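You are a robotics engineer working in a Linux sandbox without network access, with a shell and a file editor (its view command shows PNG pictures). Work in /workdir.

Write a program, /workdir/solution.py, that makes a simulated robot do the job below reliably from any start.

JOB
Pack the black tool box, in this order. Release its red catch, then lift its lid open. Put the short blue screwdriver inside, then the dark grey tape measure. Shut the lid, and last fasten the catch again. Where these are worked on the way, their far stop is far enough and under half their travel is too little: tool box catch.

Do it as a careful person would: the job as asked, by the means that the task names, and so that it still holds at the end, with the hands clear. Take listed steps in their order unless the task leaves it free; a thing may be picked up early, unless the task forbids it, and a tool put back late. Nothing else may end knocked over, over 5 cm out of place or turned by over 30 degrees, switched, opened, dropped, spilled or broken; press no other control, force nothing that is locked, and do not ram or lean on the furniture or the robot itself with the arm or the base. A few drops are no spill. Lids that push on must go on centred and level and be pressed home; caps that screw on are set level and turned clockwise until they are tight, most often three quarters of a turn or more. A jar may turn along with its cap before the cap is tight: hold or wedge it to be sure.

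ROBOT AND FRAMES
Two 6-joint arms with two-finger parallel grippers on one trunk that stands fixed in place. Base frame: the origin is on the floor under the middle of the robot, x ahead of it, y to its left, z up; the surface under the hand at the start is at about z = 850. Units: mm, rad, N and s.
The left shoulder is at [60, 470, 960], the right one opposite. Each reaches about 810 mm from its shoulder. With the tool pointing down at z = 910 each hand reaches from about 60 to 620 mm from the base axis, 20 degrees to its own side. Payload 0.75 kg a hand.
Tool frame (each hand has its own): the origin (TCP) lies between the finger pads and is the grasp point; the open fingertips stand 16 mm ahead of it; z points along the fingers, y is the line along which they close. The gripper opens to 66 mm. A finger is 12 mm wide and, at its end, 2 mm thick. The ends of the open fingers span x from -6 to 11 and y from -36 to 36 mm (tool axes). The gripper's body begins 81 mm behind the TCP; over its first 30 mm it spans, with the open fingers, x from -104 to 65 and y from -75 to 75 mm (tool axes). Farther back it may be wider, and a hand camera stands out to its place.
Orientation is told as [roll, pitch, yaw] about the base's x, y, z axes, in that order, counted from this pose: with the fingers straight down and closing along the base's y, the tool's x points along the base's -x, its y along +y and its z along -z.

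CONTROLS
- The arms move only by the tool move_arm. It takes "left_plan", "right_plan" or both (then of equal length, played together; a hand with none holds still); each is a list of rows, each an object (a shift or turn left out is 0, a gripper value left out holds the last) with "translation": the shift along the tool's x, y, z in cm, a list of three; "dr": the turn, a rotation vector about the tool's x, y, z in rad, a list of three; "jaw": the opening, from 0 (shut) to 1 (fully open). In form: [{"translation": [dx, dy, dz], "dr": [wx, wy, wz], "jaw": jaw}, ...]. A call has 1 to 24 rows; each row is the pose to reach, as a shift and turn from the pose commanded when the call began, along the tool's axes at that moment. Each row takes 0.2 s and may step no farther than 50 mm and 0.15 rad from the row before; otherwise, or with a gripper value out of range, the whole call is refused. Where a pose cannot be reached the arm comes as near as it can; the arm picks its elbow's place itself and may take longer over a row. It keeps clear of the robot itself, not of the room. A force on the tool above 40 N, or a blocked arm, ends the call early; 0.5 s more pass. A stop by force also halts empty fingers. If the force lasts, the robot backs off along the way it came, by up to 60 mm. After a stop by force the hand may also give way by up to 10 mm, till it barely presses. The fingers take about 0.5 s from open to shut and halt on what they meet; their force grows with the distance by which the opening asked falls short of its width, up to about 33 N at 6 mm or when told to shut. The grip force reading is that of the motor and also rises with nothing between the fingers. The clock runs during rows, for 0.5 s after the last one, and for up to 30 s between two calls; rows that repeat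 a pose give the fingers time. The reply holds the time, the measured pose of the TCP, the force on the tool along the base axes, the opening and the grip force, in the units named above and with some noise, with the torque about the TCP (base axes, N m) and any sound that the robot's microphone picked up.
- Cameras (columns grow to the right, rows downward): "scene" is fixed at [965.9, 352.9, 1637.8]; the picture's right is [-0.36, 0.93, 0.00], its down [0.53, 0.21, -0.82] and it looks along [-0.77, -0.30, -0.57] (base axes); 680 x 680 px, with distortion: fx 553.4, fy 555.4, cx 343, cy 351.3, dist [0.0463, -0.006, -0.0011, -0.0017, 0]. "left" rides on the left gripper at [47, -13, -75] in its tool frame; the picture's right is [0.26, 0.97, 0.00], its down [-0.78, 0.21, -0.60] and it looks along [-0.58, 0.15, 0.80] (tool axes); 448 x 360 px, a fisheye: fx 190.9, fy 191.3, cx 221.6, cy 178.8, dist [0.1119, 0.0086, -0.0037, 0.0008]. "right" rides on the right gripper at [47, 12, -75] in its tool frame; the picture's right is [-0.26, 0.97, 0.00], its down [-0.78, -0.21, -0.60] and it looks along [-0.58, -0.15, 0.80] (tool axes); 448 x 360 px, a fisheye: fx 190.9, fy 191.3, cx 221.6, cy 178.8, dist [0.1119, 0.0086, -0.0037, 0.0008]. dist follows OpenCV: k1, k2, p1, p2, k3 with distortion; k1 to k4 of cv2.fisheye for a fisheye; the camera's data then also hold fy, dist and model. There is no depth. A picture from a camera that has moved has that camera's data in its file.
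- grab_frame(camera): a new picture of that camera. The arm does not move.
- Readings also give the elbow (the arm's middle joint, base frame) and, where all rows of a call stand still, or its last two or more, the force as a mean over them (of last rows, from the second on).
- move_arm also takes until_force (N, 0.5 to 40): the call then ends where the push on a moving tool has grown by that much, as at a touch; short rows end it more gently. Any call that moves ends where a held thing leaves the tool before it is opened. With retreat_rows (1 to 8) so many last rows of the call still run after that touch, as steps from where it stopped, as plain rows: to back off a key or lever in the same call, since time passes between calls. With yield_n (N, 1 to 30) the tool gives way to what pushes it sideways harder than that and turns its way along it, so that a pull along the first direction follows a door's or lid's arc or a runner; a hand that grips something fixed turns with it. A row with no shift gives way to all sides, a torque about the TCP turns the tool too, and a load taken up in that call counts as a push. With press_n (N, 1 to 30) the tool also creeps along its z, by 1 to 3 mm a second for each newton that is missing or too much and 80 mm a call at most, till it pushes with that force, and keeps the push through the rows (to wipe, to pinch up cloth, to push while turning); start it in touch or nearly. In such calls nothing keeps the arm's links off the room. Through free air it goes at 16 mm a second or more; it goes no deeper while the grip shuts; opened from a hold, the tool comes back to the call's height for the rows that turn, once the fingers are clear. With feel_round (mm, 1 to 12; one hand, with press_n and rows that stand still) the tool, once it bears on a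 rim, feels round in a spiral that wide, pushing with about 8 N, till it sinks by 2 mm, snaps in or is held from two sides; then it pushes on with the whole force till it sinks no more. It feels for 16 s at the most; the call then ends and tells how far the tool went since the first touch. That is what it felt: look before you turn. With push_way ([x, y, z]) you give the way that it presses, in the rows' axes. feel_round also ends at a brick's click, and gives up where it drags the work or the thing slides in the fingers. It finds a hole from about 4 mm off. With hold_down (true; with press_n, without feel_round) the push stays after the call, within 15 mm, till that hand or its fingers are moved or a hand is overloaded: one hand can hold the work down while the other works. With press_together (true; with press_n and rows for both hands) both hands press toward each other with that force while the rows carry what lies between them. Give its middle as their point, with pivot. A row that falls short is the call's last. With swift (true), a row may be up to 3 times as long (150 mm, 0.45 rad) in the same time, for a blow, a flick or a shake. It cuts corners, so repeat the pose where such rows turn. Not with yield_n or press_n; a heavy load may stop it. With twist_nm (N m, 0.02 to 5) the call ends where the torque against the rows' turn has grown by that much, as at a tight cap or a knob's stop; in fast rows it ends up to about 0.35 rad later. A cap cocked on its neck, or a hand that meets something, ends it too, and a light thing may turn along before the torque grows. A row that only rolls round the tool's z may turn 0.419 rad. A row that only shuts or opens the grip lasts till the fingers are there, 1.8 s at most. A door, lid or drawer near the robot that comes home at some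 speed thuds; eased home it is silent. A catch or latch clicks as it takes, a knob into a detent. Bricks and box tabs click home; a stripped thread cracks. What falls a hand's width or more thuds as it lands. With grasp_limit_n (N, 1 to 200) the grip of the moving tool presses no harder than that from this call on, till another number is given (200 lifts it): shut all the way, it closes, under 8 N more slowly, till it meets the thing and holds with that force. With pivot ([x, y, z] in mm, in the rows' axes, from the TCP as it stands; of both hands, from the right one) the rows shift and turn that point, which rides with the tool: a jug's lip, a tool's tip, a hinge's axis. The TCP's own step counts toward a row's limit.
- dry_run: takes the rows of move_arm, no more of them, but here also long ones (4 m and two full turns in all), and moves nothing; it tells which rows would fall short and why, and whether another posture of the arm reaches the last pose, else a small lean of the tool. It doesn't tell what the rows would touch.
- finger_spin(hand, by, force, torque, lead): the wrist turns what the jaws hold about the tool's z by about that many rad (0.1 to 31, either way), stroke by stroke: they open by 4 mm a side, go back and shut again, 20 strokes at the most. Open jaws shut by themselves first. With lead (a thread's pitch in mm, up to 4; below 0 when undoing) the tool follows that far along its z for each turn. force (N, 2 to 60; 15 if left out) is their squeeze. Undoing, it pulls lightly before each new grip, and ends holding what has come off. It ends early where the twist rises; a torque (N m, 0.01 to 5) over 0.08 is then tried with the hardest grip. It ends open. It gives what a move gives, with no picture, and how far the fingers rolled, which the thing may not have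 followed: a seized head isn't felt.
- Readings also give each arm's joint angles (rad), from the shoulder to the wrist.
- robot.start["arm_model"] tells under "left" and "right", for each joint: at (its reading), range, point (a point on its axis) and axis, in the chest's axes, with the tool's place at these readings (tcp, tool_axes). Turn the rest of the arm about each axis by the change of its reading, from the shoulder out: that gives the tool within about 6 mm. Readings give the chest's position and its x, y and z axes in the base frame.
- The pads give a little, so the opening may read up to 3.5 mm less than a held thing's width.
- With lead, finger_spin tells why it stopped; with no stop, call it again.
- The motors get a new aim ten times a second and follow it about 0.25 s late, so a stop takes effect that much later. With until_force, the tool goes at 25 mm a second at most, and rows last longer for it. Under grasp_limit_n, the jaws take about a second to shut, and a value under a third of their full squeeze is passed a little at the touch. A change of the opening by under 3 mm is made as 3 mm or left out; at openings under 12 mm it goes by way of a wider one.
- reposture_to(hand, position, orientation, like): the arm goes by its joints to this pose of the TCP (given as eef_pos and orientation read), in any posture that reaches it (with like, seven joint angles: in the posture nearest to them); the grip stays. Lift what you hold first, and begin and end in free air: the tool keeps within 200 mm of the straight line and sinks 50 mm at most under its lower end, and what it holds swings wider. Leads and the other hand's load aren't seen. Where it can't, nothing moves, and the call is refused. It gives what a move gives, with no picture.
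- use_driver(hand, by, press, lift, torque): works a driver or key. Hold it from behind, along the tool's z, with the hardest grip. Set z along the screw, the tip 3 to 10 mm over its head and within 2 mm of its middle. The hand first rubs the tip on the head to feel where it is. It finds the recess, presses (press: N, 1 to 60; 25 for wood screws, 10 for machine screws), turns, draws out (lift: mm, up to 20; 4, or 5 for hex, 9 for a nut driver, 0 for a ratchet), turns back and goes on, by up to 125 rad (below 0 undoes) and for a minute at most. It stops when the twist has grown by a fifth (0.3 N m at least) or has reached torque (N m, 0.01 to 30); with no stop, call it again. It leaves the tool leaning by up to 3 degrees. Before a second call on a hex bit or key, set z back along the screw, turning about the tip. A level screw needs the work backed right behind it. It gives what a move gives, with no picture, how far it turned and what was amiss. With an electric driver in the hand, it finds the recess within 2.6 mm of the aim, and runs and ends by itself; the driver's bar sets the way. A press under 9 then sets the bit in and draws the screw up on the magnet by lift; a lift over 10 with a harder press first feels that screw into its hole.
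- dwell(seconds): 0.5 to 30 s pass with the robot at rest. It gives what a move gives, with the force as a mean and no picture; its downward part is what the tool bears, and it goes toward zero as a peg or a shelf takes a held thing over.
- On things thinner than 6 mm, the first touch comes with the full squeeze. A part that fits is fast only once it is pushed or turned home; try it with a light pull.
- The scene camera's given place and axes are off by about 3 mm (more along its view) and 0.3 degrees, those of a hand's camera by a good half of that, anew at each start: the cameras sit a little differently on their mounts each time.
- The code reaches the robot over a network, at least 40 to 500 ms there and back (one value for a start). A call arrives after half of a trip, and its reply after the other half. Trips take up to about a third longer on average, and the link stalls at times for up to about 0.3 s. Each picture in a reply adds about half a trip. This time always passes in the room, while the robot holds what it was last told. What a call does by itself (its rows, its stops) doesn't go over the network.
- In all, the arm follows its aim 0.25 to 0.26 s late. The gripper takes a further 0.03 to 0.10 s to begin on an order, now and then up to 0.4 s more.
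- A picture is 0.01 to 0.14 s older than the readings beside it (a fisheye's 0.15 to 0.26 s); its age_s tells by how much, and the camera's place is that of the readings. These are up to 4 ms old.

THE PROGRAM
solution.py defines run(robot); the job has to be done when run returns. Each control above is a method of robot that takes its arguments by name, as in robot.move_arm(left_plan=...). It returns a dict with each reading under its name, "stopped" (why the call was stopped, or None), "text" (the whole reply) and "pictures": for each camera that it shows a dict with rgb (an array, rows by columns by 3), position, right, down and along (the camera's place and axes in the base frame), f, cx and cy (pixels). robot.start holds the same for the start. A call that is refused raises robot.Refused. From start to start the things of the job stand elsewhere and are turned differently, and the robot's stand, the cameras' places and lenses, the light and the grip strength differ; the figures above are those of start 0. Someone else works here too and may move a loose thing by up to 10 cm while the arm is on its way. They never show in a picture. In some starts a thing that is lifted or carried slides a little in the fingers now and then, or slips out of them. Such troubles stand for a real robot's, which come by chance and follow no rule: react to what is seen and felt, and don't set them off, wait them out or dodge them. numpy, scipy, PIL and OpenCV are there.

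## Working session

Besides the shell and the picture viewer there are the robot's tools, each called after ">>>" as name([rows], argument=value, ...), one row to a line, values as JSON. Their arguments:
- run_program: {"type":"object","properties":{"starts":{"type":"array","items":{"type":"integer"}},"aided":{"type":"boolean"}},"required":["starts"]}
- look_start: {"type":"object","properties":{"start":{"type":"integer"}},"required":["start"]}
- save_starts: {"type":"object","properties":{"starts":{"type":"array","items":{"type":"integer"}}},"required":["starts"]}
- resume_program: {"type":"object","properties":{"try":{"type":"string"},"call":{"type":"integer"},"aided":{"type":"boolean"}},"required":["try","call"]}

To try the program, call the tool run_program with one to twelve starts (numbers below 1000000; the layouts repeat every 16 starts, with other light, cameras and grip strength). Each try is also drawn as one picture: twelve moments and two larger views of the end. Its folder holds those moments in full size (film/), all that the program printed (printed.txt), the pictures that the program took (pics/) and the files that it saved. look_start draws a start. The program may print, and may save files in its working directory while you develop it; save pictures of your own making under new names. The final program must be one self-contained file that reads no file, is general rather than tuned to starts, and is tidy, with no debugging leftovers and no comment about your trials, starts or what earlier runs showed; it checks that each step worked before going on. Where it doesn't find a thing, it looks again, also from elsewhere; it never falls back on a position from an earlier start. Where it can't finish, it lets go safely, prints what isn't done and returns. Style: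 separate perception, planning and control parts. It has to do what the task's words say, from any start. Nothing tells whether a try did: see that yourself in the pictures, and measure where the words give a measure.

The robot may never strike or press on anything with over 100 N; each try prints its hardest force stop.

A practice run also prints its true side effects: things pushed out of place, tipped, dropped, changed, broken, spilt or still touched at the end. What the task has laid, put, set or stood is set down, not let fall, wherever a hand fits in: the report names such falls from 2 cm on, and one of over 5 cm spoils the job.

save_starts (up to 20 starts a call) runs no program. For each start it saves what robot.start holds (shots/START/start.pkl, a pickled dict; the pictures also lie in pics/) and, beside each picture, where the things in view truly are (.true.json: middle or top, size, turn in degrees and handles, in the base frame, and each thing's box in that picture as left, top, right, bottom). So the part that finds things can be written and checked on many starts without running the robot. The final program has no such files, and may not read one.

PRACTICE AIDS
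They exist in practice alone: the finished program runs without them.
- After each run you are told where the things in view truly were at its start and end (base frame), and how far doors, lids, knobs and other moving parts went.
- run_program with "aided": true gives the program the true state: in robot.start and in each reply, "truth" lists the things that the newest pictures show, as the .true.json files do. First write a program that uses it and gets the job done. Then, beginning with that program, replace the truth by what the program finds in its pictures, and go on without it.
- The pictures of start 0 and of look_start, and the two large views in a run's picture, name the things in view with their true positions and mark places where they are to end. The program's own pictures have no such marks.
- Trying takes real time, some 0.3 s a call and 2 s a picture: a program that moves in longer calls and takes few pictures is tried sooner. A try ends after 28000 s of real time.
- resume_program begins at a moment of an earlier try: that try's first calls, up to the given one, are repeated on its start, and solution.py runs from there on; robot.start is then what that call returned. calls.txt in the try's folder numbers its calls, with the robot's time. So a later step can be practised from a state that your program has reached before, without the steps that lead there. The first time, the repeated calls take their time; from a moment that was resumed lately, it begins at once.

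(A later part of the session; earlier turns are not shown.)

```bash
cd /workdir/dev; ls; wc -l p[0-9]*.py; cat p2c_things.py
```

```text
S.py
bench.py
build.sh
c1.py
c2.py
c3.py
c4.py
c5.py
c6.py
c7.py
c8.py
c9.py
core.py
dbg.py
devutil.py
drop.py
drop2.py
ds.py
e1.py
e2.py
e3.py
e4.py
e5.py
e6.py
e7.py
e8.py
ed.py
f1.py
f2.py
f3.py
f4.py
f5.py
fit.py
fr.py
fs.py
hd.py
hl.py
ih.py
ih2.py
it.py
lib.py
mk.sh
mkb.py
p1_geometry.py
p2a_camera.py
p2b_world.py
p2c_things.py
p3a_planning.py
p3b_strokes.py
p4_control.py
p5_rig.py
p6_job.py
rig.py
rim.py
st.sh
sv.py
sw.py
t.py
t2.py
tl.py
ver.py
w1.py
w2.py
  223 p1_geometry.py
  111 p2a_camera.py
  265 p2b_world.py
  243 p2c_things.py
  198 p3a_planning.py
  169 p3b_strokes.py
  163 p4_control.py
  156 p5_rig.py
  434 p6_job.py
 1962 total
# ======================================================================================
# Perception: the loose things and the catch, by laying painted models over the picture
# ======================================================================================

Part = namedtuple("Part", "points paint outward", defaults=[np.zeros(3)])
Grip = namedtuple("Grip", "entry pick hold width cost")
Shape = namedtuple("Shape", "parts grips")
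Item = namedtuple("Item", "name hand colour patch shapes")
Sighting = namedtuple("Sighting", "frame shape")


def ring(count=16):
    angles = np.arange(count) * 2 * np.pi / count
    return np.stack([np.cos(angles), np.sin(angles)], 1)


def turned(profile, height):
    """A body of revolution round a level axis along x, from its (x, radius) profile."""
    return np.array([[x, r * c, height + r * s] for x, r in profile for c, s in ring()])


def slab(outline, faces):
    """An upright slab from its (x, z) outline and the y of its two faces."""
    return np.array([[x, y, z] for x, z in outline for y in faces])


def moved(parts, T):
    return [Part(place(T, part.points), part.paint, T[:3, :3] @ part.outward) for part in parts]


def grips_at(point, width, pitches, rolls, cost=0.0, heading=0.0, floor=1.5):
    """Grips at a point, across the thing's x axis unless a heading turns them, with the fingertips kept above a floor.
    Each has the tool's pose in the thing's frame as the fingers close, and once the thing has rolled square in them."""
    grips, tips = [], [[x, side * open_gap(width) / 2, FINGER_TIP] for x in (-3, 9) for side in (1, -1)]
    for roll, pitch, flip in product(rad(rolls), rad(pitches), (0, np.pi)):
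        hold = pose(turn(Y, pitch) @ turn(Z, heading + flip) @ DOWN, point)
        pick = about(X, point, roll) @ hold
        back = shift(0, 0, max(floor - place(pick, tips)[:, 2].min(), 0) / pick[2, 2])
        strain = (roll / rad(12)) ** 2 + (pitch / rad(25)) ** 2
        grips.append(Grip(pick @ back, pick @ back, hold @ back, width, cost + min(strain, 4 + strain / 4)))
    return grips


def grips_on_rim(radius, height):
    """Grips on the round end of a disc that is wider than the jaws: the open fingers come down beside it
    and slide onto it as far as it lets them."""
    grips = []
    for bearing, pitch, flip in product(rad([0, -20, 20]), rad([16, 30]), (0, np.pi)):
        axes = turn(Y, pitch) @ turn(Z, flip) @ DOWN
        entry, hold = (pose(turn(Z, bearing)) @ pose(axes, [out * radius, 0, height]) @ shift(-2, 0, 0)
                       for out in (1.14, 0.67))
        grips.append(Grip(entry, hold, hold, FULL_GAP - 2, (bearing / rad(25)) ** 2 + (pitch / rad(25)) ** 2))
    return grips


def screwdriver():
    """Its frame lies on the ground under the handle's thickest part, with x toward the tip.
    It rests level or on its tip, so the model lies halfway. Close to a wall it can only be taken by the
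    two ends of its handle, or by its shank."""
    axis = 16.5
    parts = [Part(turned([(-12, 16.7), (8, 16.7), (21, 13)], axis), "rubber"),
             Part(turned([(-20, 7), (-17, 13), (-12, 16.5)], axis), "blue", -X),
             Part(turned([(21, 12.5), (33, 12.5)], axis), "blue", X),
             Part(turned([(33, 3), (73, 2.5)], axis), "steel", X)]
    pitches = (0, -20, 20, -40, 40)
    grips = (grips_at([0, 0, axis], 33.0, pitches, (0, -12, 12, -24, 24))
             + grips_at([6, 0, axis], 53.0, (0, -10, 12, 22), (0, -15, 15, -30, 30, -42, 42), 4, np.pi / 2, floor=12)
             + grips_at([48, 0, 10], 6.0, pitches, (0, -15, 15, -30, 30), 8))
    return Item("screwdriver", "left", "blue", 1200, [Shape(moved(parts, about(Y, [3, 0, axis], rad(6))), grips)])


def tape_measure():
    """Its frame lies on the ground under its middle; it stands on its base, or lies on a face with x toward its top."""
    outline = np.vstack([ring(20) * 33.5 + [0, 33.5], [[36, 0], [-36, 0]]])
    label = ring() * 26.5 + [0, 33.5]
    case = [Part(slab(outline, (-14.5, 14.5)), "olive"), Part(slab(label, (-14.5, -16)), "bright", -Y),
            Part(slab(label, (14.5, 16)), "bright", Y)]
    button = Part(slab([(12, 65), (15, 68), (29, 54), (27, 51)], (-8, 8)), "bright", unit([1, 0, 1]))
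    pitches = (0, -15, 15, -30, 30, -45, 45)
    grips = grips_at(42 * Z, 32.0, pitches, (0,)) + grips_at(52 * Z, 32.0, pitches, (0, -12, 12, -24, 24), 0.5)
    flat = Shape(moved(case, pose(aimed(X, Y), [-33.5, 0, 16])), grips_on_rim(33.5, 20))
    return Item("tape measure", "right", "olive", 8000, [Shape(case + [button], grips), flat])


def shape_points(shape):
    return np.vstack([part.points for part in shape.parts])


class Canvas:
    """Scores painted models against one view: each paint earns where the picture bears it out."""

    def __init__(self, view, camera, colour, hidden=False, on_dark=False):
        """hidden marks pixels to leave out, on_dark those where dark paint doesn't stand out."""
        self.view, self.to_camera, seen = view, inverse(camera), view.colours
        own, dark = seen[colour], np.where(on_dark, 0.8, seen["dark"])
        gains = {"none": (0, 0 * own), "surround": (0, -own), colour: (1, 2 * own - 1), "bright": (0.2, 0.2 - own),
                 "rubber": (0.3, 0.6 * dark - 0.3 - own), "steel": (0.7, seen["streak"] - 0.3 - own)}
        self.usable = np.where(hidden, 0, view.usable) > 0
        self.index = {paint: k for k, paint in enumerate(gains)}
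        self.most = np.array([most for most, _ in gains.values()])
        self.gains = np.stack([gain * self.usable for _, gain in gains.values()], -1)

    def score(self, parts, frame):
        """What the model earns, the most that its visible part could earn, and the most of the whole."""
        seen = [place(self.to_camera @ frame, part.points) for part in parts]
        pixels = self.view.project(np.vstack(seen))
        hulls = np.split(pixels, np.cumsum([len(points) for points in seen])[:-1])
        border = 4 * self.view.lens["f"] / np.linalg.norm(seen[0].mean(0))
        low, high = np.floor(pixels.min(0) - border).astype(int), np.ceil(pixels.max(0) + border).astype(int)
        first, last = np.maximum(low, 0), np.minimum(high, self.usable.shape[::-1])
        if (last <= first).any() or (high - low).max() > 500:
            return 0.0, 0.0, 1.0
        paints = np.zeros((high - low)[::-1], np.uint8)
        hulls = [cv2.convexHull(np.round((hull - low) * 16).astype(np.int32)) for hull in hulls]
        cv2.polylines(paints, hulls, True, self.index["surround"], int(2 * border) + 1, shift=4)
        eye = inverse(self.to_camera @ frame)[:3, 3]
        in_front = np.sign([eye @ part.outward - (part.points @ part.outward).min() for part in parts])
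        for k in np.argsort(in_front * np.arange(len(parts))):
            cv2.fillConvexPoly(paints, hulls[k], self.index[parts[k].paint], shift=4)
        window = np.s_[first[1]:last[1], first[0]:last[0]]
        inside = paints[first[1] - low[1]:last[1] - low[1], first[0] - low[0]:last[0] - low[0]]
        earned = np.take_along_axis(self.gains[window], inside[..., None], 2).sum()
        return earned, self.most[inside][self.usable[window]].sum(), self.most[paints].sum()


def climb(score, start, coarsest, finest):
    """Pattern search over x, y and yaw, with steps that shrink between two sizes in mm."""
    best, value, size = start, score(start), coarsest
    for _ in range(40):
        steps = size * np.diag([1, 1, rad(2)])
        tried = [best + step for step in (*steps, *-steps)]
        values = [score(t) for t in tried]
        if max(values) > value:
            best, value = tried[np.argmax(values)], max(values)
        elif size <= finest:
            break
        else:
            size /= 2
    return best


def through_wall(box, points):
    """How far a thing's points would have to move to lie all inside the box or all outside it."""
    out = beyond_walls(box, points)
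    return max(min(out.max() + BOX_WALL, -out.min()), 0)


class Search:
    """Looks for an item in one view."""

    def __init__(self, world, view, item):
        self.world, self.view, self.item = world, view, item
        self.eye, self.height = world.camera(view)[:3, 3], shape_points(item.shapes[0])[:, 2].max() / 2
        self.canvas = Canvas(view, world.camera(view), item.colour, *self._masks())

    def _masks(self):
        """The pixels whose sight lines meet the box or an arm before they sink to the item's height,
        and those whose sight lines end in the box."""
        box, (height, width) = self.world.box(), self.view.usable.shape
        rows, cols = np.indices((height, width))[:, ::4, ::4]
        points = self.world.on_level(self.view, np.stack([cols, rows], -1) + 1.5, BENCH_Z + self.height)
        blocks = [*box_walls(box), box_block(BOX_RIM, BOX_TOP, box @ lid_turn(self.world.lid)), *self.view.screens]
        hidden = np.any([block.hides(self.eye, points) for block in blocks], 0)
        return [mask.repeat(4, 0).repeat(4, 1)[:height, :width] for mask in (hidden, in_box(box, points))]

    def _patches(self):
        """Where patches of the item's colour and of a fitting size lie."""
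        labels, _ = ndimage.label((self.view.colours[self.item.colour] > 0.5) & self.canvas.usable)
        for label in 1 + np.flatnonzero(np.bincount(labels.ravel())[1:] > 8):
            pixels = np.argwhere(labels == label)[:, ::-1]
            spot = self.world.on_level(self.view, pixels.mean(0), BENCH_Z + self.height)
            distance = np.linalg.norm(spot - self.eye)
            share = len(pixels) * (distance / self.view.lens["f"]) ** 2 / self.item.patch
            on_bench = 120 < spot[0] < 700 and abs(spot[1]) < 750
            if on_bench and self.eye[2] - spot[2] > 0.45 * distance and 0.04 < share < 1:
                yield spot

    def _frame(self, at):
        spot = np.array([at[0], at[1], BENCH_Z])
        return pose(turn(Z, at[2]), spot + BOX_WALL * Z * in_box(self.world.box(), spot))

    def _scorer(self, shape):
        """Scores a shape at (x, y, yaw); it loses where it would reach through the box's wall."""
        box, points = self.world.box(), shape_points(shape)

        def score(at):
            frame = self._frame(at)
            earned, _, whole = self.canvas.score(shape.parts, frame)
            return earned - 0.02 * whole * max(through_wall(box, place(frame, points)) - 4, 0)

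        return score

    def _lay(self, shape, spot):
        """The sighting near a spot in which a shape fits the picture best."""
        score = self._scorer(shape)
        anchors = [part.points.mean(0) for part in shape.parts if part.paint == self.item.colour]
        starts = [max((np.r_[(spot - turn(Z, yaw) @ anchor)[:2], yaw] for anchor in anchors
                       for yaw in rad(sector + np.array([0, 15, 30]))), key=score) for sector in range(0, 360, 45)]
        rough = sorted((climb(score, start, 6, 3) for start in starts), key=score)
        return Sighting(self._frame(max((climb(score, start, 1.5, 0.75) for start in rough[-2:]), key=score)), shape)

    def _merit(self, sighting):
        """What a sighting earns, whatever its distance; 0 if too little of it shows or fits."""
        earned, visible, whole = self.canvas.score(sighting.shape.parts, sighting.frame)
        if earned <= 0.3 * whole or visible <= 0.45 * whole:
            return 0.0
        return earned * np.linalg.norm(sighting.frame[:3, 3] - self.eye) ** 2

    def best(self):
        """The place on the bench or in the box where the item's model fits best; None if it fits nowhere."""
        sightings = [self._lay(shape, spot) for spot, shape in product(self._patches(), self.item.shapes)]
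        return max(filter(self._merit, sightings), key=self._merit, default=None)

    def glimpse(self):
        """A sighting without grips, where the item's colour shows in the box though no model fits there,
        as when it leans on a wall. None if there is no such place."""
        spots = [spot for spot in self._patches() if in_box(self.world.box(), spot)]
        return Sighting(self._frame([*spots[0][:2], 0]), Shape(self.item.shapes[0].parts, [])) if spots else None

    def again(self, earlier):
        """An earlier sighting, refined if its place is in sight; None if the item no longer seems to lie that way."""
        shape, frame = earlier.shape, earlier.frame
        _, visible, whole = self.canvas.score(shape.parts, frame)
        if visible < 0.65 * whole:
            return earlier
        at = climb(self._scorer(shape), np.r_[frame[:2, 3], np.arctan2(frame[1, 0], frame[0, 0])], 3, 0.75)
        refined, rival = Sighting(self._frame(at), shape), self.best()
        return refined if self._merit(refined) > (0.93 * self._merit(rival) if rival else 0) else None


def catch_angle(world, view):
    """The catch's angle by its red tab; None if the view doesn't show it."""
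    box, camera = world.box(), world.camera(view)
    from_behind = place(inverse(box), camera[:3, 3])[0] < BOX_HALF_DEPTH
    hidden = from_behind and box_block(0, BOX_TOP, box).hides(camera[:3, 3], place(camera, 2000 * view.all_rays))
    canvas, tab = Canvas(view, camera, "red", hidden), [Part(Block(TAB_LOW, TAB_HIGH).corners(), "red")]
    angles = np.arange(-rad(8), CATCH_STOP + rad(8), rad(1))
    scores = np.array([canvas.score(tab, box @ catch_turn(angle)) for angle in angles])
    best = scores[:, 0].argmax()
    earned, visible, whole = scores[best]
    return angles[best] if earned > 0.3 * visible and visible > 0.4 * whole else None
```

```bash
cd /workdir/dev; cat p6_job.py
```

```text
# ======================================================================================
# The job
# ======================================================================================

class CatchWork:
    """Releases and fastens the catch."""

    def __init__(self, rig):
        self.rig, self.world = rig, rig.world

    def turn_to(self, goal):
        """Pushes the catch to one of its stops, until a picture shows it there."""
        self._measure()
        for tolerance in rad([6, 6, 12]):
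            if abs(self.world.catch - goal) > rad(6):
                self._measure(self._push(goal))
            if abs(self.world.catch - goal) < tolerance:
                return
        raise Trouble("the catch doesn't reach its stop")

    def _push(self, goal):
        rig = self.rig
        start = np.clip(self.world.catch + rad(-10 if goal else 10), 0, CATCH_STOP)

        def stations(hand):
            box = self.world.box()
            return catch_stations(box, start, goal, [MAST, BENCH, *BACK_CORNERS, *box_obstacles(box, 0)])

        hand = min(HANDS, key=lambda hand: rig.planners[hand].stroke(stations(hand), CATCH_GAP).cost)
        rig.park(other(hand))
        arm, postures = rig.arms[hand], rig.take_up(hand, lambda: stations(hand), CATCH_GAP)
        if arm.follow(postures[1:-2], 7):
            arm.push_home(postures[-3])
            arm.follow(postures[-2:], 12)
        else:
            rig.withdraw(hand)
        rig.box_nudged()
        return hand

    def _views(self, hand):
        """Views of the catch: from a hand that is at it, from each hand above it, and from the scene camera."""
        if hand:
            yield self.rig.hand_view(hand)
        spot = place(self.world.box(), [BOX_HALF_DEPTH + 70, 0, 0])
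        for looker in HANDS[::-1] if hand == "right" or (not hand and spot[1] < 0) else HANDS:
            self.rig.park(other(looker))
            yield self.rig.look_down(looker, spot, 260)
        self.rig.park(looker)
        yield self.rig.scene_view()

    def _measure(self, hand=None):
        for view in filter(None, self._views(hand)):
            angle = catch_angle(self.world, view) if self.rig.align(view, with_tab=False) else None
            if angle is not None:
                self.world.assume(World.CATCH_ANGLE, np.clip(angle, 0, CATCH_STOP), rad(4))
                return
        raise Trouble("the catch isn't to be seen")


class LidWork:
    """Opens and shuts the lid, which falls when let go. The handle is out of reach on much of its way,
    so one hand works the lowest part by the handle and the other carries the lid's edge through the rest."""

    def __init__(self, rig):
        self.rig, self.world = rig, rig.world

    def open(self):
        if self.world.lid > LID_STOP / 2:
            return
        lifter, carrier = self._share()
        self.rig.park(carrier)
        lift = self._take_handle(lifter, HANDOVER)
        try:
            self._raise_handle(lifter, lift[1:])
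            swing = self._take_edge(carrier, LID_STOP)
        except Trouble:
            self.rig.withdraw(carrier)
            self._lower_handle(lifter, lift[-2::-1])
            raise
        self.rig.arms[carrier].nudge(2 * LID_SAG)
        self._let_go(lifter)
        self.rig.park(lifter)
        self._swing_edge(carrier, swing[1:-1])
        self.rig.arms[carrier].follow(swing[-1:], 15)
        self._confirm(carrier, LID_STOP)

    def shut(self):
        if self.world.lid < LID_STOP / 2:
            return
        lifter, carrier = self._share()
        self.rig.park(lifter)
        swing = self._take_edge(carrier, HANDOVER + rad(3))
        self._swing_edge(carrier, swing[1:-1])
        self.world.assume(World.LID_ANGLE, HANDOVER - rad(3), rad(3))
        try:
            lower = self._take_handle(lifter, 0)
        except Trouble:
            self.rig.withdraw(lifter)
            self.rig.park(lifter)
            self._swing_edge(carrier, swing[-2::-1])
            self.world.assume(World.LID_ANGLE, LID_STOP, rad(1))
            raise
        self.rig.arms[lifter].nudge(1.5 * LID_SAG)
        self._slip_out(carrier)
        self._lower_handle(lifter, lower[1:])
        self._confirm(lifter, 0)

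    def _share(self):
        """The hand for the handle and the hand for the edge."""
        box, fixtures, planners = self.world.box(), [MAST, BENCH_THINGS, *BACK_CORNERS], self.rig.planners

        def cost(lifter):
            carrier = other(lifter)
            lift = planners[lifter].stroke(handle_stations(box, lifter, (0, HANDOVER), fixtures), HANDLE_GAP)
            carry = planners[carrier].stroke(fork_stations(box, carrier, (HANDOVER, LID_STOP), fixtures), FORK_GAP)
            return lift.cost + carry.cost

        lifter = min(HANDS, key=cost)
        return lifter, other(lifter)

    def _take_edge(self, hand, goal):
        def stations():
            return fork_stations(self.world.box(), hand, (self.world.lid, goal), self.rig.fixtures(hand) + [BENCH])

        return self.rig.take_up(hand, stations, FORK_GAP)

    def _swing_edge(self, hand, postures):
        arm = self.rig.arms[hand]
        if not arm.follow(postures, 12):
            raise Trouble("the lid doesn't follow")
        arm.settle(postures[-1], within=5, tries=2)
        self.rig.box_nudged()

    def _slip_out(self, hand):
        """Takes the finger from under the lid; it sinks clear first, or it would drag the box along."""
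        under = -(self.world.box() @ lid_turn(self.world.lid))[:3, 2]
        self.rig.arms[hand].step(under * (FORK_GAP - BOX_TOP + BOX_RIM) / 2)
        self.rig.withdraw(hand)

    def _take_handle(self, hand, goal):
        def stations():
            return handle_stations(self.world.box(), hand, (self.world.lid, goal), self.rig.fixtures(hand))

        postures = self.rig.take_up(hand, stations, HANDLE_GAP)
        self.rig.arms[hand].set_gap(0)
        self._check_handle(hand)
        return postures[:-1]

    def _check_handle(self, hand):
        if not HANDLE_RADIUS < self.rig.arms[hand].gap < 3 * HANDLE_RADIUS:
            self.rig.arms[hand].set_gap(HANDLE_GAP)
            raise Trouble("the handle isn't between the fingers")

    def _raise_handle(self, hand, postures):
        """Lifts the handle until the other hand's finger fits under the lid."""
        arm = self.rig.arms[hand]
        arm.follow(postures, 7, rise=LID_SAG)
        for _ in range(3):
            if handle_angle(arm.tool) < HANDOVER - rad(5):
                arm.nudge(LID_SAG)
        self.world.assume(World.LID_ANGLE, handle_angle(arm.tool), rad(3))
        self.rig.box_nudged(5)
        self._check_handle(hand)
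        if self.world.lid < HANDOVER - rad(10):
            raise Trouble("the lid doesn't come up")

    def _lower_handle(self, hand, postures):
        """Eases the lid home."""
        arm = self.rig.arms[hand]
        arm.follow(postures[:-1], 4, rise=LID_SAG / 2)
        arm.follow(postures[-1:], 1, rise=LID_SAG / 2)
        arm.nudge(-LID_SAG, rows=10)
        self.world.assume(World.LID_ANGLE, 0, 1e-4)
        self.rig.box_nudged(5)
        self._let_go(hand)

    def _let_go(self, hand):
        self.rig.arms[hand].set_gap(HANDLE_GAP)
        self.rig.withdraw(hand)

    def _confirm(self, hand, angle):
        self.world.assume(World.LID_ANGLE, angle, 1e-4)
        if not self.rig.align(self.rig.hand_view(hand)):
            raise Trouble("the lid isn't where it should be")


Held = namedtuple("Held", "hand shape grip lift")


class Stowing:
    """Finds a loose thing, picks it up and sets it down in the open box."""

    def __init__(self, rig):
        self.rig, self.world = rig, rig.world
        self.stowed = []

    def stow(self, item):
        """Goes on until a picture shows the thing in the box after it was set down. One that slipped is found and
        taken again; where the fingers can't get hold of it, it is first drawn away from the box's wall."""
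        sighting, was_set_down, misses = self._find(item), False, 0
        for _ in range(12):
            if was_set_down and self._inside(sighting):
                break
            choice = self._choose_grip(item, sighting)
            hand = None if choice and misses < 2 else self._drag(item, sighting)
            if hand:
                was_set_down, misses = False, 0
            elif choice:
                hand, held = choice[0], self._pick(item, sighting, *choice)
                was_set_down, misses = (self._put(held), 0) if held else (False, misses + 1)
            else:
                break
            sighting = self._find(item, hand)
        if not self._inside(sighting):
            raise Trouble(f"the {item.name} can't be got hold of")
        if not was_set_down:
            print(f"The {item.name} slipped into the box and couldn't be set down anew.")
        self.stowed.append(bounding_block(sighting.shape, sighting.frame))

    def _inside(self, sighting):
        return in_box(self.world.box(), sighting.frame[:3, 3])

    def _views(self, item, last_hand):
        """Views from the hand that was at the thing, then of the bench round the box and into it, the nearest first."""
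        box, last_place = self.world.box(), None
        if last_hand:
            yield self.rig.hand_view(last_hand)
            last_place = self.rig.arms[last_hand].tool[:3, 3]
        for hand in (item.hand, other(item.hand)):
            self.rig.park(other(hand))
            end, side = end_of(box, hand), side_of(hand)
            spots = [place(box, [0, end * BOX_HALF_LENGTH, 0]) + [x, side * y, 0] for x, y in
                     ((0, 150), (140, 120), (-110, 120), (50, 330), (210, -100), (-160, -100))]
            spots += list(place(box, [[0, end * 115, 0], [0, end * 20, 0]]))
            if last_hand:
                spots.sort(key=lambda spot: np.linalg.norm(spot - last_place))
            for spot in spots:
                yield self.rig.look_down(hand, spot, 270)
            self.rig.park(hand)
            yield self.rig.scene_view()

    def _find(self, item, last_hand=None):
        glimpse = None
        for view in filter(None, self._views(item, last_hand)):
            search = Search(self.world, view, item)
            sighting = search.best()
            if sighting:
                return sighting
            glimpse = glimpse or search.glimpse()
        if glimpse and last_hand:
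            return glimpse
        raise Trouble(f"the {item.name} can't be found")

    def _surroundings(self, hand, inside):
        box = self.world.box()
        of_box = padded_walls(box, inside) + lid_obstacles(box, self.world.lid) + [catch_obstacle(box)]
        return of_box + self.rig.fixtures(hand) + self.stowed

    def _stow_stroke(self, hand, shape, grip, stiffness=0.02):
        stations = stow_stations(self.world.box(), hand, shape, grip, self._surroundings(hand, inside=True))
        gap, load = open_gap(grip.width, RELEASE_PLAY), load_points(shape, grip)
        return self.rig.planners[hand].stroke(stations, gap, load, 30, self.rig.arms[hand].q, stiffness)

    def _pick_stroke(self, hand, sighting, grip):
        stations = pick_stations(self.world.box(), sighting, grip, self._surroundings(hand, self._inside(sighting)))
        return self.rig.planners[hand].stroke(stations, open_gap(grip.width))

    def _choose_grip(self, item, sighting):
        """The hand and the grip that serve best both for picking up and for setting down; None if there is none."""
        shape = sighting.shape
        for hand in (item.hand, other(item.hand)):
            self.rig.park(other(hand))
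            costs = [grip.cost + self._pick_stroke(hand, sighting, grip).cost for grip in shape.grips]
            best, least = None, np.inf
            for k in np.argsort(costs)[:10]:
                if costs[k] + 2 < least:
                    total = costs[k] + self._stow_stroke(hand, shape, shape.grips[k]).cost
                    best, least = (k, total) if total < least else (best, least)
            if best is not None:
                return hand, shape.grips[best]
        return None

    def _drag(self, item, sighting):
        """Draws the thing to a roomier place with the fingertips on its top. Gives the hand that did it, if any."""
        start = place(sighting.frame, shape_points(sighting.shape)[:, 2].max() * Z)
        end = roomier(self.world.box(), start)
        for hand in (item.hand, other(item.hand)) if np.linalg.norm(end - start) > 15 else ():
            self.rig.park(other(hand))
            arm = self.rig.arms[hand]
            stations = drag_stations(start, end, self._surroundings(hand, self._inside(sighting)))
            postures = self.rig.planners[hand].stroke(stations, 0, near=arm.q, stiffness=0.02).postures
            if postures is not None:
                self.rig.travel(hand, postures[0], 0, low=True)
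                arm.settle(postures[0])
                if arm.follow(postures[1:2], 10, rise=-DRAG_PRESS):
                    arm.follow(postures[2:4], 6, rise=-DRAG_PRESS)
                arm.step(LOW_HOVER * Z)
                arm.set_gap(FULL_GAP / 2)
                self.rig.box_nudged(5)
                return hand
        return None

    def _close_in(self, item, sighting, hand, grip):
        """Comes down on the thing in stages and looks at each. Gives the postures that pick it up,
        or None if it isn't where it was."""
        postures = self._pick_stroke(hand, sighting, grip).postures
        for stage in (0, 1, 1, 1):
            self.rig.travel(hand, postures[stage], open_gap(grip.width), low=True)
            seen = Search(self.world, self.rig.hand_view(hand), item).again(sighting)
            if seen is None:
                return None
            moved, newest = apart(seen.frame, sighting.frame)[0] > 8, self._pick_stroke(hand, seen, grip).postures
            if newest is not None:
                sighting, postures = seen, newest
            elif moved:
                return None
            if stage and not moved:
                return postures
        return None

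    def _pick(self, item, sighting, hand, grip):
        """Grips and lifts the thing; None if it got away."""
        arm, postures = self.rig.arms[hand], self._close_in(item, sighting, hand, grip)
        if postures is None:
            return None
        held = Held(hand, sighting.shape, grip, postures[3:])
        if arm.follow(postures[1:3], 12) and arm.distance_to(postures[2]) < 15:
            arm.settle(postures[2], tries=3)
            if not np.allclose(grip.entry, grip.pick):
                arm.follow(postures[3:4], 4)
                arm.settle(postures[3], tries=2)
            arm.set_gap(0)
            if self._holds(held):
                arm.follow(postures[4:], 15)
                if self._holds(held):
                    return held
        arm.set_gap(open_gap(grip.width))
        self.rig.withdraw(hand)
        return None

    def _holds(self, held):
        return max(held.grip.width - 11, 1.2) < self.rig.arms[held.hand].gap < held.grip.width + 11

    def _put(self, held):
        """Carries the thing over the rim and lets go of it on the box's floor. False if it slipped on the way.
        If it can't be got in, it is set down where it was."""
        try:
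            for _ in range(3):
                postures = self._over_box(held)
                if not self._holds(held) or self._lower(held, postures):
                    return self._release(held, postures)
                self.rig.arms[held.hand].follow(postures[:1], 20)
                self.rig.box_nudged(5)
            raise Trouble("something is in the way in the box")
        except Trouble:
            if not self._holds(held):
                return self._release(held, [])
            self._carry(held, held.lift[-1])
            self._lower(held, held.lift[::-1])
            self._release(held, held.lift[::-1])
            raise

    def _carry(self, held, goal):
        self.rig.travel(held.hand, goal, load=swung_points(held.shape, held.grip), low=True)

    def _over_box(self, held):
        """Brings the thing over its spot, sighting what shows of the box from there. Gives the way down."""
        arm = self.rig.arms[held.hand]
        for looks in range(4):
            postures = self._stow_stroke(held.hand, held.shape, held.grip, stiffness=1 if looks else 0.02).postures
            if postures is None:
                break
            if looks and arm.distance_to(postures[0]) < 25:
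                return postures
            self._carry(held, postures[0])
            view = self.rig.hand_view(held.hand, place(inverse(held.grip.hold), shape_points(held.shape)))
            if not self.rig.align(view, must_show=False):
                raise Trouble("the box doesn't look as expected")
        raise Trouble("no room is found in the box")

    def _lower(self, held, postures):
        """Lowers the thing until it bears on the ground, which is early if it has swung down in the fingers.
        False if the hand is held up higher than that can explain."""
        arm = self.rig.arms[held.hand]
        arm.follow(postures, 12)
        goal, before = arm.kinematics.tool(postures[-1])[2, 3], np.inf
        while goal + 3 < arm.tool[2, 3] < before - 3 and self._holds(held):
            before = arm.tool[2, 3]
            arm.nudge(-8)
        return arm.tool[2, 3] - goal < swing_depth(held.shape, held.grip) or not self._holds(held)

    def _release(self, held, postures):
        """Opens the fingers and goes back up the way that led down. False if the thing had slipped before."""
        arm, was_held = self.rig.arms[held.hand], self._holds(held)
        arm.set_gap(open_gap(held.grip.width, RELEASE_PLAY))
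        if len(postures):
            arm.follow(postures[-2::-1] if was_held else postures[:1], 20)
        return was_held


def accomplish(rig, name, step):
    """Does one step. After a trouble the hands come clear and the box is found afresh before another go."""
    for attempt in range(4):
        try:
            if attempt:
                rig.stand_clear()
                rig.find_box((0, LID_STOP))
            step()
            return True
        except (Trouble, ValueError) as trouble:
            print(f"While trying to {name}: {trouble}.")
    return False


def run(robot):
    rig = Rig(robot)
    catch, lid, stowing = CatchWork(rig), LidWork(rig), Stowing(rig)

    def pack(item):
        lid.open()
        stowing.stow(item)

    steps = [("find the tool box", lambda: rig.box_found or rig.find_box((0,))),
             ("release the catch", lambda: catch.turn_to(CATCH_STOP)),
             ("open the lid", lid.open),
             ("put the screwdriver in", lambda: pack(screwdriver())),
             ("put the tape measure in", lambda: pack(tape_measure())),
             ("shut the lid", lid.shut),
             ("fasten the catch", lambda: catch.turn_to(0))]
    while steps and accomplish(rig, *steps[0]):
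        del steps[0]
    rig.stand_clear()
    undone = ", ".join(name for name, _ in steps)
    print(f"Not done: {undone}." if undone else "The tool box is packed and fastened.")
```

```bash
cd /workdir/dev; cat p1_geometry.py p2a_camera.py
```

```text
"""Pack the tool box: release the catch, open the lid, stow the screwdriver and the
tape measure, shut the lid and fasten the catch.

Parts: geometry, perception, planning, control, and the job that ties them together.
Lengths are in mm, angles in rad, and a pose is a 4 x 4 matrix.
"""
from collections import namedtuple
from functools import cached_property
from itertools import product

import cv2
import numpy as np
from scipy import ndimage
from scipy.spatial.transform import Rotation

rad = np.radians
X, Y, Z = np.eye(3)
HANDS = ("left", "right")


def other(hand):
    return HANDS[hand == "left"]


def side_of(hand):
    return 1 if hand == "left" else -1


class Trouble(Exception):
    """A step could not be done or could not be confirmed."""


# ======================================================================================
# Geometry
# ======================================================================================

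def unit(v):
    return np.asarray(v, float) / np.linalg.norm(v, axis=-1, keepdims=True)


def turn(axis, angle):
    """Rotation matrix about a unit axis; an array of angles gives a stack of them."""
    k = np.cross(np.eye(3), axis)
    angle = np.asarray(angle, float)[..., None, None]
    return np.eye(3) + np.sin(angle) * k + (1 - np.cos(angle)) * (k @ k)


def pose(axes=np.eye(3), origin=(0, 0, 0)):
    T = np.zeros(np.shape(axes)[:-2] + (4, 4))
    T[..., :3, :3], T[..., :3, 3], T[..., 3, 3] = axes, origin, 1
    return T


def shift(*by):
    return pose(origin=np.ravel(by))


def inverse(T):
    return np.linalg.inv(T)


def place(T, points):
    return np.asarray(points, float) @ T[:3, :3].T + T[:3, 3]


def about(axis, point, angle):
    R = turn(axis, angle)
    return pose(R, point - R @ point)


def aimed(z, x):
    """Axes with z as given and x as near to the given direction as it can be."""
    z = unit(z)
    x = unit(x - z * np.dot(x, z))
    return np.stack([x, np.cross(z, x), z], 1)


DOWN = turn(Y, np.pi)


def rotvec(R):
    return Rotation.from_matrix(R).as_rotvec()


def apart(A, B):
    """Distance and angle between two poses."""
    return np.linalg.norm(A[:3, 3] - B[:3, 3]), np.linalg.norm(rotvec(A[:3, :3].T @ B[:3, :3]))


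def line(A, B, step=10.0):
    """Poses along the straight way from A (left out) to B."""
    spin, way = rotvec(A[:3, :3].T @ B[:3, :3]), B[:3, 3] - A[:3, 3]
    n = int(max(np.linalg.norm(way) / step, np.linalg.norm(spin) / 0.05)) + 1
    return [pose(A[:3, :3] @ Rotation.from_rotvec(spin * t).as_matrix(), A[:3, 3] + way * t)
            for t in np.arange(1, n + 1) / n]


class Block:
    """A cuboid between two corners, in some frame."""

    def __init__(self, low, high, frame=np.eye(4)):
        low, high = np.minimum(low, high), np.maximum(low, high)
        self.frame, self.half = frame @ shift((low + high) / 2), (high - low) / 2

    def local(self, points):
        return (points - self.frame[:3, 3]) @ self.frame[:3, :3]

    def corners(self):
        return place(self.frame, (np.indices((2, 2, 2)).reshape(3, -1).T * 2 - 1) * self.half)

    def distance(self, points):
        """How far points lie outside the block; below 0 inside."""
        axes, flat = self.frame[:3, :3].T, np.reshape(points, (-1, 3)).T
        d = np.abs(axes @ flat - axes @ self.frame[:3, 3:]) - self.half[:, None]
        outside = np.maximum(d, 0)
        distance = np.sqrt(np.einsum("ij,ij->j", outside, outside)) + np.minimum(d.max(0), 0)
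        return distance.reshape(np.shape(points)[:-1])

    def hides(self, eye, points):
        """Whether the sight line from the eye to each point passes through the block."""
        start = self.local(eye)
        way = self.local(points) - start + 1e-9
        a, b = (-(self.half - 0.3) - start) / way, (self.half - 0.3 - start) / way
        enter, leave = np.minimum(a, b).max(-1), np.maximum(a, b).min(-1)
        return (enter < leave) & (enter < 1) & (leave > 0)


# The tool box, in its own frame: origin under its middle, x out through the front, z up.
BENCH_Z = 850.0
BOX_HALF_DEPTH, BOX_HALF_LENGTH, BOX_RIM, BOX_TOP, BOX_WALL = 100.0, 200.0, 120.0, 148.0, 3.0
LID_HINGE, LID_STOP = np.array([-104.0, 0, 119]), rad(105)
HANDLE_Z, HANDLE_HALF_LENGTH, HANDLE_RADIUS = 184.0, 60.0, 6.0
CATCH_PIVOT, CATCH_STOP = np.array([100.0, 0, 89]), rad(70)
TAB_LOW, TAB_HIGH = np.array([112.0, -19, 106]), np.array([135.0, -13, 132])


def lid_turn(angle):
    return about(-Y, LID_HINGE, angle)


def catch_turn(angle):
    return about(X, CATCH_PIVOT, angle)


def box_walls(frame=np.eye(4), thickness=BOX_WALL):
    inner = np.array([BOX_HALF_DEPTH, BOX_HALF_LENGTH]) - BOX_WALL
    x, y = inner + thickness
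    return ([Block([s * x, -y, 0], [s * inner[0], y, BOX_RIM], frame) for s in (1, -1)]
            + [Block([-x, s * y, 0], [x, s * inner[1], BOX_RIM], frame) for s in (1, -1)])


def box_block(bottom, top, frame=np.eye(4)):
    return Block([-BOX_HALF_DEPTH, -BOX_HALF_LENGTH, bottom], [BOX_HALF_DEPTH, BOX_HALF_LENGTH, top], frame)


def beyond_walls(box, points):
    """How far points lie outside the box's footprint; below 0 inside."""
    return (np.abs(place(inverse(box), points)[..., :2]) - [BOX_HALF_DEPTH, BOX_HALF_LENGTH]).max(-1)


def in_box(box, points):
    return beyond_walls(box, points) < 0


FULL_GAP, FINGER_TIP = 66.0, 16.0


def open_gap(width, play=22.0):
    """The opening with which the fingers pass a thing."""
    return min(width + play, FULL_GAP)


class Kinematics:
    """One arm: pan, shoulder, elbow, forearm roll, wrist pitch and wrist roll.

    Pan and both rolls count counter-clockwise for either arm.
    """

    MOVING = [0, 1, 3, 4, 5, 6]

    def __init__(self, hand, start):
        model = start["arm_model"][hand]
        chest = pose(np.transpose(start["chest axes"]), start["chest position"])
        point, axis = np.array(model["point"]), np.array(model["axis"])
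        self.hand = hand
        self.shoulder = place(chest, point[1])
        upper, fore = point[3] - point[1], point[5] - point[3]
        self.lengths = np.linalg.norm([upper, fore, model["tcp"] - point[5]], axis=1)
        self.signs = np.sign([axis[0, 2], 1, 1, axis[4] @ fore, 1, axis[6] @ np.array(model["tool_axes"])[2]])
        self.crank = np.arctan2(upper @ np.cross(axis[1], Z), upper[2]) - model["at"][1]
        limits = np.sort(np.array(model["range"])[self.MOVING] * self.signs[:, None], 1)
        self.low, self.high = limits.T

    def read(self, reply):
        return np.array(reply[self.hand + "_joint angles"])[self.MOVING] * self.signs

    def links(self, q):
        """Elbow, wrist and tool pose for one posture or a stack of them."""
        q = np.asarray(q)
        pan = turn(Z, q[..., 0])
        elbow = self.shoulder + (pan @ turn(Y, q[..., 1] + self.crank))[..., 2] * self.lengths[0]
        fore = pan @ turn(Y, q[..., 1] + q[..., 2])
        wrist = elbow + fore[..., 2] * self.lengths[1]
        axes = fore @ turn(Z, q[..., 3]) @ turn(Y, q[..., 4]) @ turn(Z, q[..., 5])
        return elbow, wrist, pose(axes, wrist + axes[..., 2] * self.lengths[2])

    def tool(self, q):
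        return self.links(q)[2]

    def posture(self, T):
        """Joint angles for tool poses, elbow up and wrist bent forward; NaN out of reach."""
        upper, fore, hand = self.lengths
        w = T[..., :3, 3] - hand * T[..., :3, 2] - self.shoulder
        d = np.linalg.norm(w, axis=-1)
        d = np.where(d < upper + fore - 0.1, d, np.nan)
        pan, lean = np.arctan2(w[..., 1], w[..., 0]), np.arctan2(np.hypot(w[..., 0], w[..., 1]), w[..., 2])
        first = lean - np.arccos((upper ** 2 + d ** 2 - fore ** 2) / (2 * upper * d)) - self.crank
        second = lean + np.arccos((fore ** 2 + d ** 2 - upper ** 2) / (2 * fore * d))
        M = np.swapaxes(turn(Z, pan) @ turn(Y, second), -1, -2) @ T[..., :3, :3]
        return np.stack([pan, first, second - first, np.arctan2(M[..., 1, 2], M[..., 0, 2]),
                         np.arccos(np.clip(M[..., 2, 2], -1, 1)), np.arctan2(M[..., 2, 1], -M[..., 2, 0])], -1)


# ======================================================================================
# Perception: pictures
# ======================================================================================

def finger_outline(gap, side):
    """Corners of one finger's hull in the tool frame."""
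    rings = [(16, -3, 9, 0, 2.5), (-15, -12, 18, 0, 15), (-45, -21, 27, 3, 27), (-60, -25, 31, 4, 28),
             (-80, -20, 26, 4, 28)]
    return np.array([[x, side * (gap / 2 + y), z] for z, x0, x1, y0, y1 in rings
                     for x in (x0, x1) for y in (y0, y1)], float)


class View:
    """A picture with its lens and nominal place, the state of the arm that carries the camera,
    and blocks that stand for the arms in the way."""

    def __init__(self, name, picture, screens=(), tool=None, q=None, gap=None, load=()):
        self.name, self.lens, self.screens, self.q = name, picture, screens, q
        self.frame = pose(np.stack([picture[k] for k in ("right", "down", "along")], 1), picture["position"])
        self.rgb = np.asarray(picture["rgb"], np.float32)
        height, width = self.rgb.shape[:2]
        self.usable = np.zeros((height, width), np.uint8)
        self.usable[2:-2, 2:-2] = 1
        self.mount = None if tool is None else inverse(tool) @ self.frame
        if tool is not None:
            self._mask_hand(gap, load)
        self._slopes = {}

    def _mask_hand(self, gap, load):
        """Leaves out the fingers and what they hold, the gripper's body and the fisheye's dark corners."""
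        hidden = (self.all_rays[..., 2] < np.cos(rad(61.5))) | (self.all_rays @ self.mount[2, :3] < 0.17)
        hidden = hidden.astype(np.uint8)
        fingers = [finger_outline(gap, side)[k:k + 8] for side in (1, -1) for k in range(0, 16, 4)]
        for corners in fingers + [load] * (len(load) > 0):
            hull = self.project(place(inverse(self.mount), corners))
            cv2.fillConvexPoly(hidden, cv2.convexHull(np.round(hull).astype(np.int32)), 1)
        self.usable[cv2.dilate(hidden, np.ones((9, 9), np.uint8)) > 0] = 0

    def project(self, points):
        """Pixels of points given in the camera's frame."""
        x, y, z = np.moveaxis(points, -1, 0)
        k = self.lens["dist"]
        if self.lens["model"] == "fisheye":
            r = np.hypot(x, y) + 1e-9
            t = np.minimum(np.arctan2(r, z), 1.7)
            scale = t * np.polyval([k[3], k[2], k[1], k[0], 1], t * t) / r
            a, b = x * scale, y * scale
        else:
            x, y = x / np.maximum(z, 1), y / np.maximum(z, 1)
            r2 = np.minimum(x * x + y * y, 2)
            scale = np.polyval([k[4], k[1], k[0], 1], r2)
            a = x * scale + 2 * k[2] * x * y + k[3] * (r2 + 2 * x * x)
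            b = y * scale + k[2] * (r2 + 2 * y * y) + 2 * k[3] * x * y
        return np.stack([self.lens["f"] * a + self.lens["cx"], self.lens["fy"] * b + self.lens["cy"]], -1)

    def rays(self, pixels):
        """Unit directions of pixels in the camera's frame."""
        focal, k = np.array([self.lens["f"], self.lens["fy"]]), self.lens["dist"]
        flat = (np.asarray(pixels, float) - [self.lens["cx"], self.lens["cy"]]) / focal
        if self.lens["model"] == "fisheye":
            r = np.linalg.norm(flat, axis=-1, keepdims=True) + 1e-9
            table = np.linspace(0, 1.7, 400)
            t = np.interp(r, table * np.polyval([k[3], k[2], k[1], k[0], 1], table ** 2), table)
            return np.concatenate([flat * np.sin(t) / r, np.cos(t)], -1)
        ray = np.concatenate([flat, np.ones(flat.shape[:-1] + (1,))], -1)
        for _ in range(6):
            ray[..., :2] += (pixels - self.project(ray)) / focal
        return unit(ray)

    @cached_property
    def all_rays(self):
        rows, cols = np.indices(self.usable.shape)
        return self.rays(np.stack([cols, rows], -1))

    def channel(self, kind):
        """Log brightness or redness, both nearly free of exposure."""
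        r, g, b = np.moveaxis(self.rgb, -1, 0)
        if kind == "red":
            return np.clip((r - np.maximum(g, 0.9 * b)) / (r + 40), 0, 0.3) * 3
        return np.log((r + g + b) / 3 + 20)

    def slopes(self, kind):
        if kind not in self._slopes:
            image = self.channel(kind)
            self._slopes[kind] = [ndimage.gaussian_filter(image, 1.0, order=o) * self.usable for o in ((0, 1), (1, 0))]
        return self._slopes[kind]

    @cached_property
    def colours(self):
        """How far each pixel looks blue, red, olive, dark or part of a streak, from 0 to 1, free of colour cast."""
        smooth = ndimage.gaussian_filter(self.rgb, (0.6, 0.6, 0))
        grey, warmth = smooth.mean(2), np.log((smooth[..., 0] + 10) / (smooth[..., 2] + 10))
        clipped = smooth.max(2) > 240
        sound = (grey > 12) & ~clipped
        low, high, bench = np.percentile(grey[sound], [30, 70, 85])
        neutrals = [sound & (grey <= low), sound & (grey >= high)]
        warmth -= np.interp(grey, [np.median(grey[n]) for n in neutrals], [np.median(warmth[n]) for n in neutrals])
        contrast = np.abs(np.log((grey + 10) / (cv2.medianBlur(grey.astype(np.uint8), 21) + 10.0)))
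        return {"blue": ramp(warmth, -0.18, -0.36), "red": ramp(self.channel("red"), 0.15, 0.55),
                "olive": ramp(warmth, 0.06, 0.15) * ramp(warmth, 0.6, 0.45) * ramp(grey, 190, 160),
                "dark": ramp(grey / max(bench, 160), 0.75, 0.55), "streak": ramp(contrast, 0.05, 0.25)}


def ramp(values, none, full):
    return np.clip((values - none) / (full - none), 0, 1)


def sample(image, pixels):
    return ndimage.map_coordinates(image, [pixels[..., 1], pixels[..., 0]], order=1, cval=0, output=float)
```

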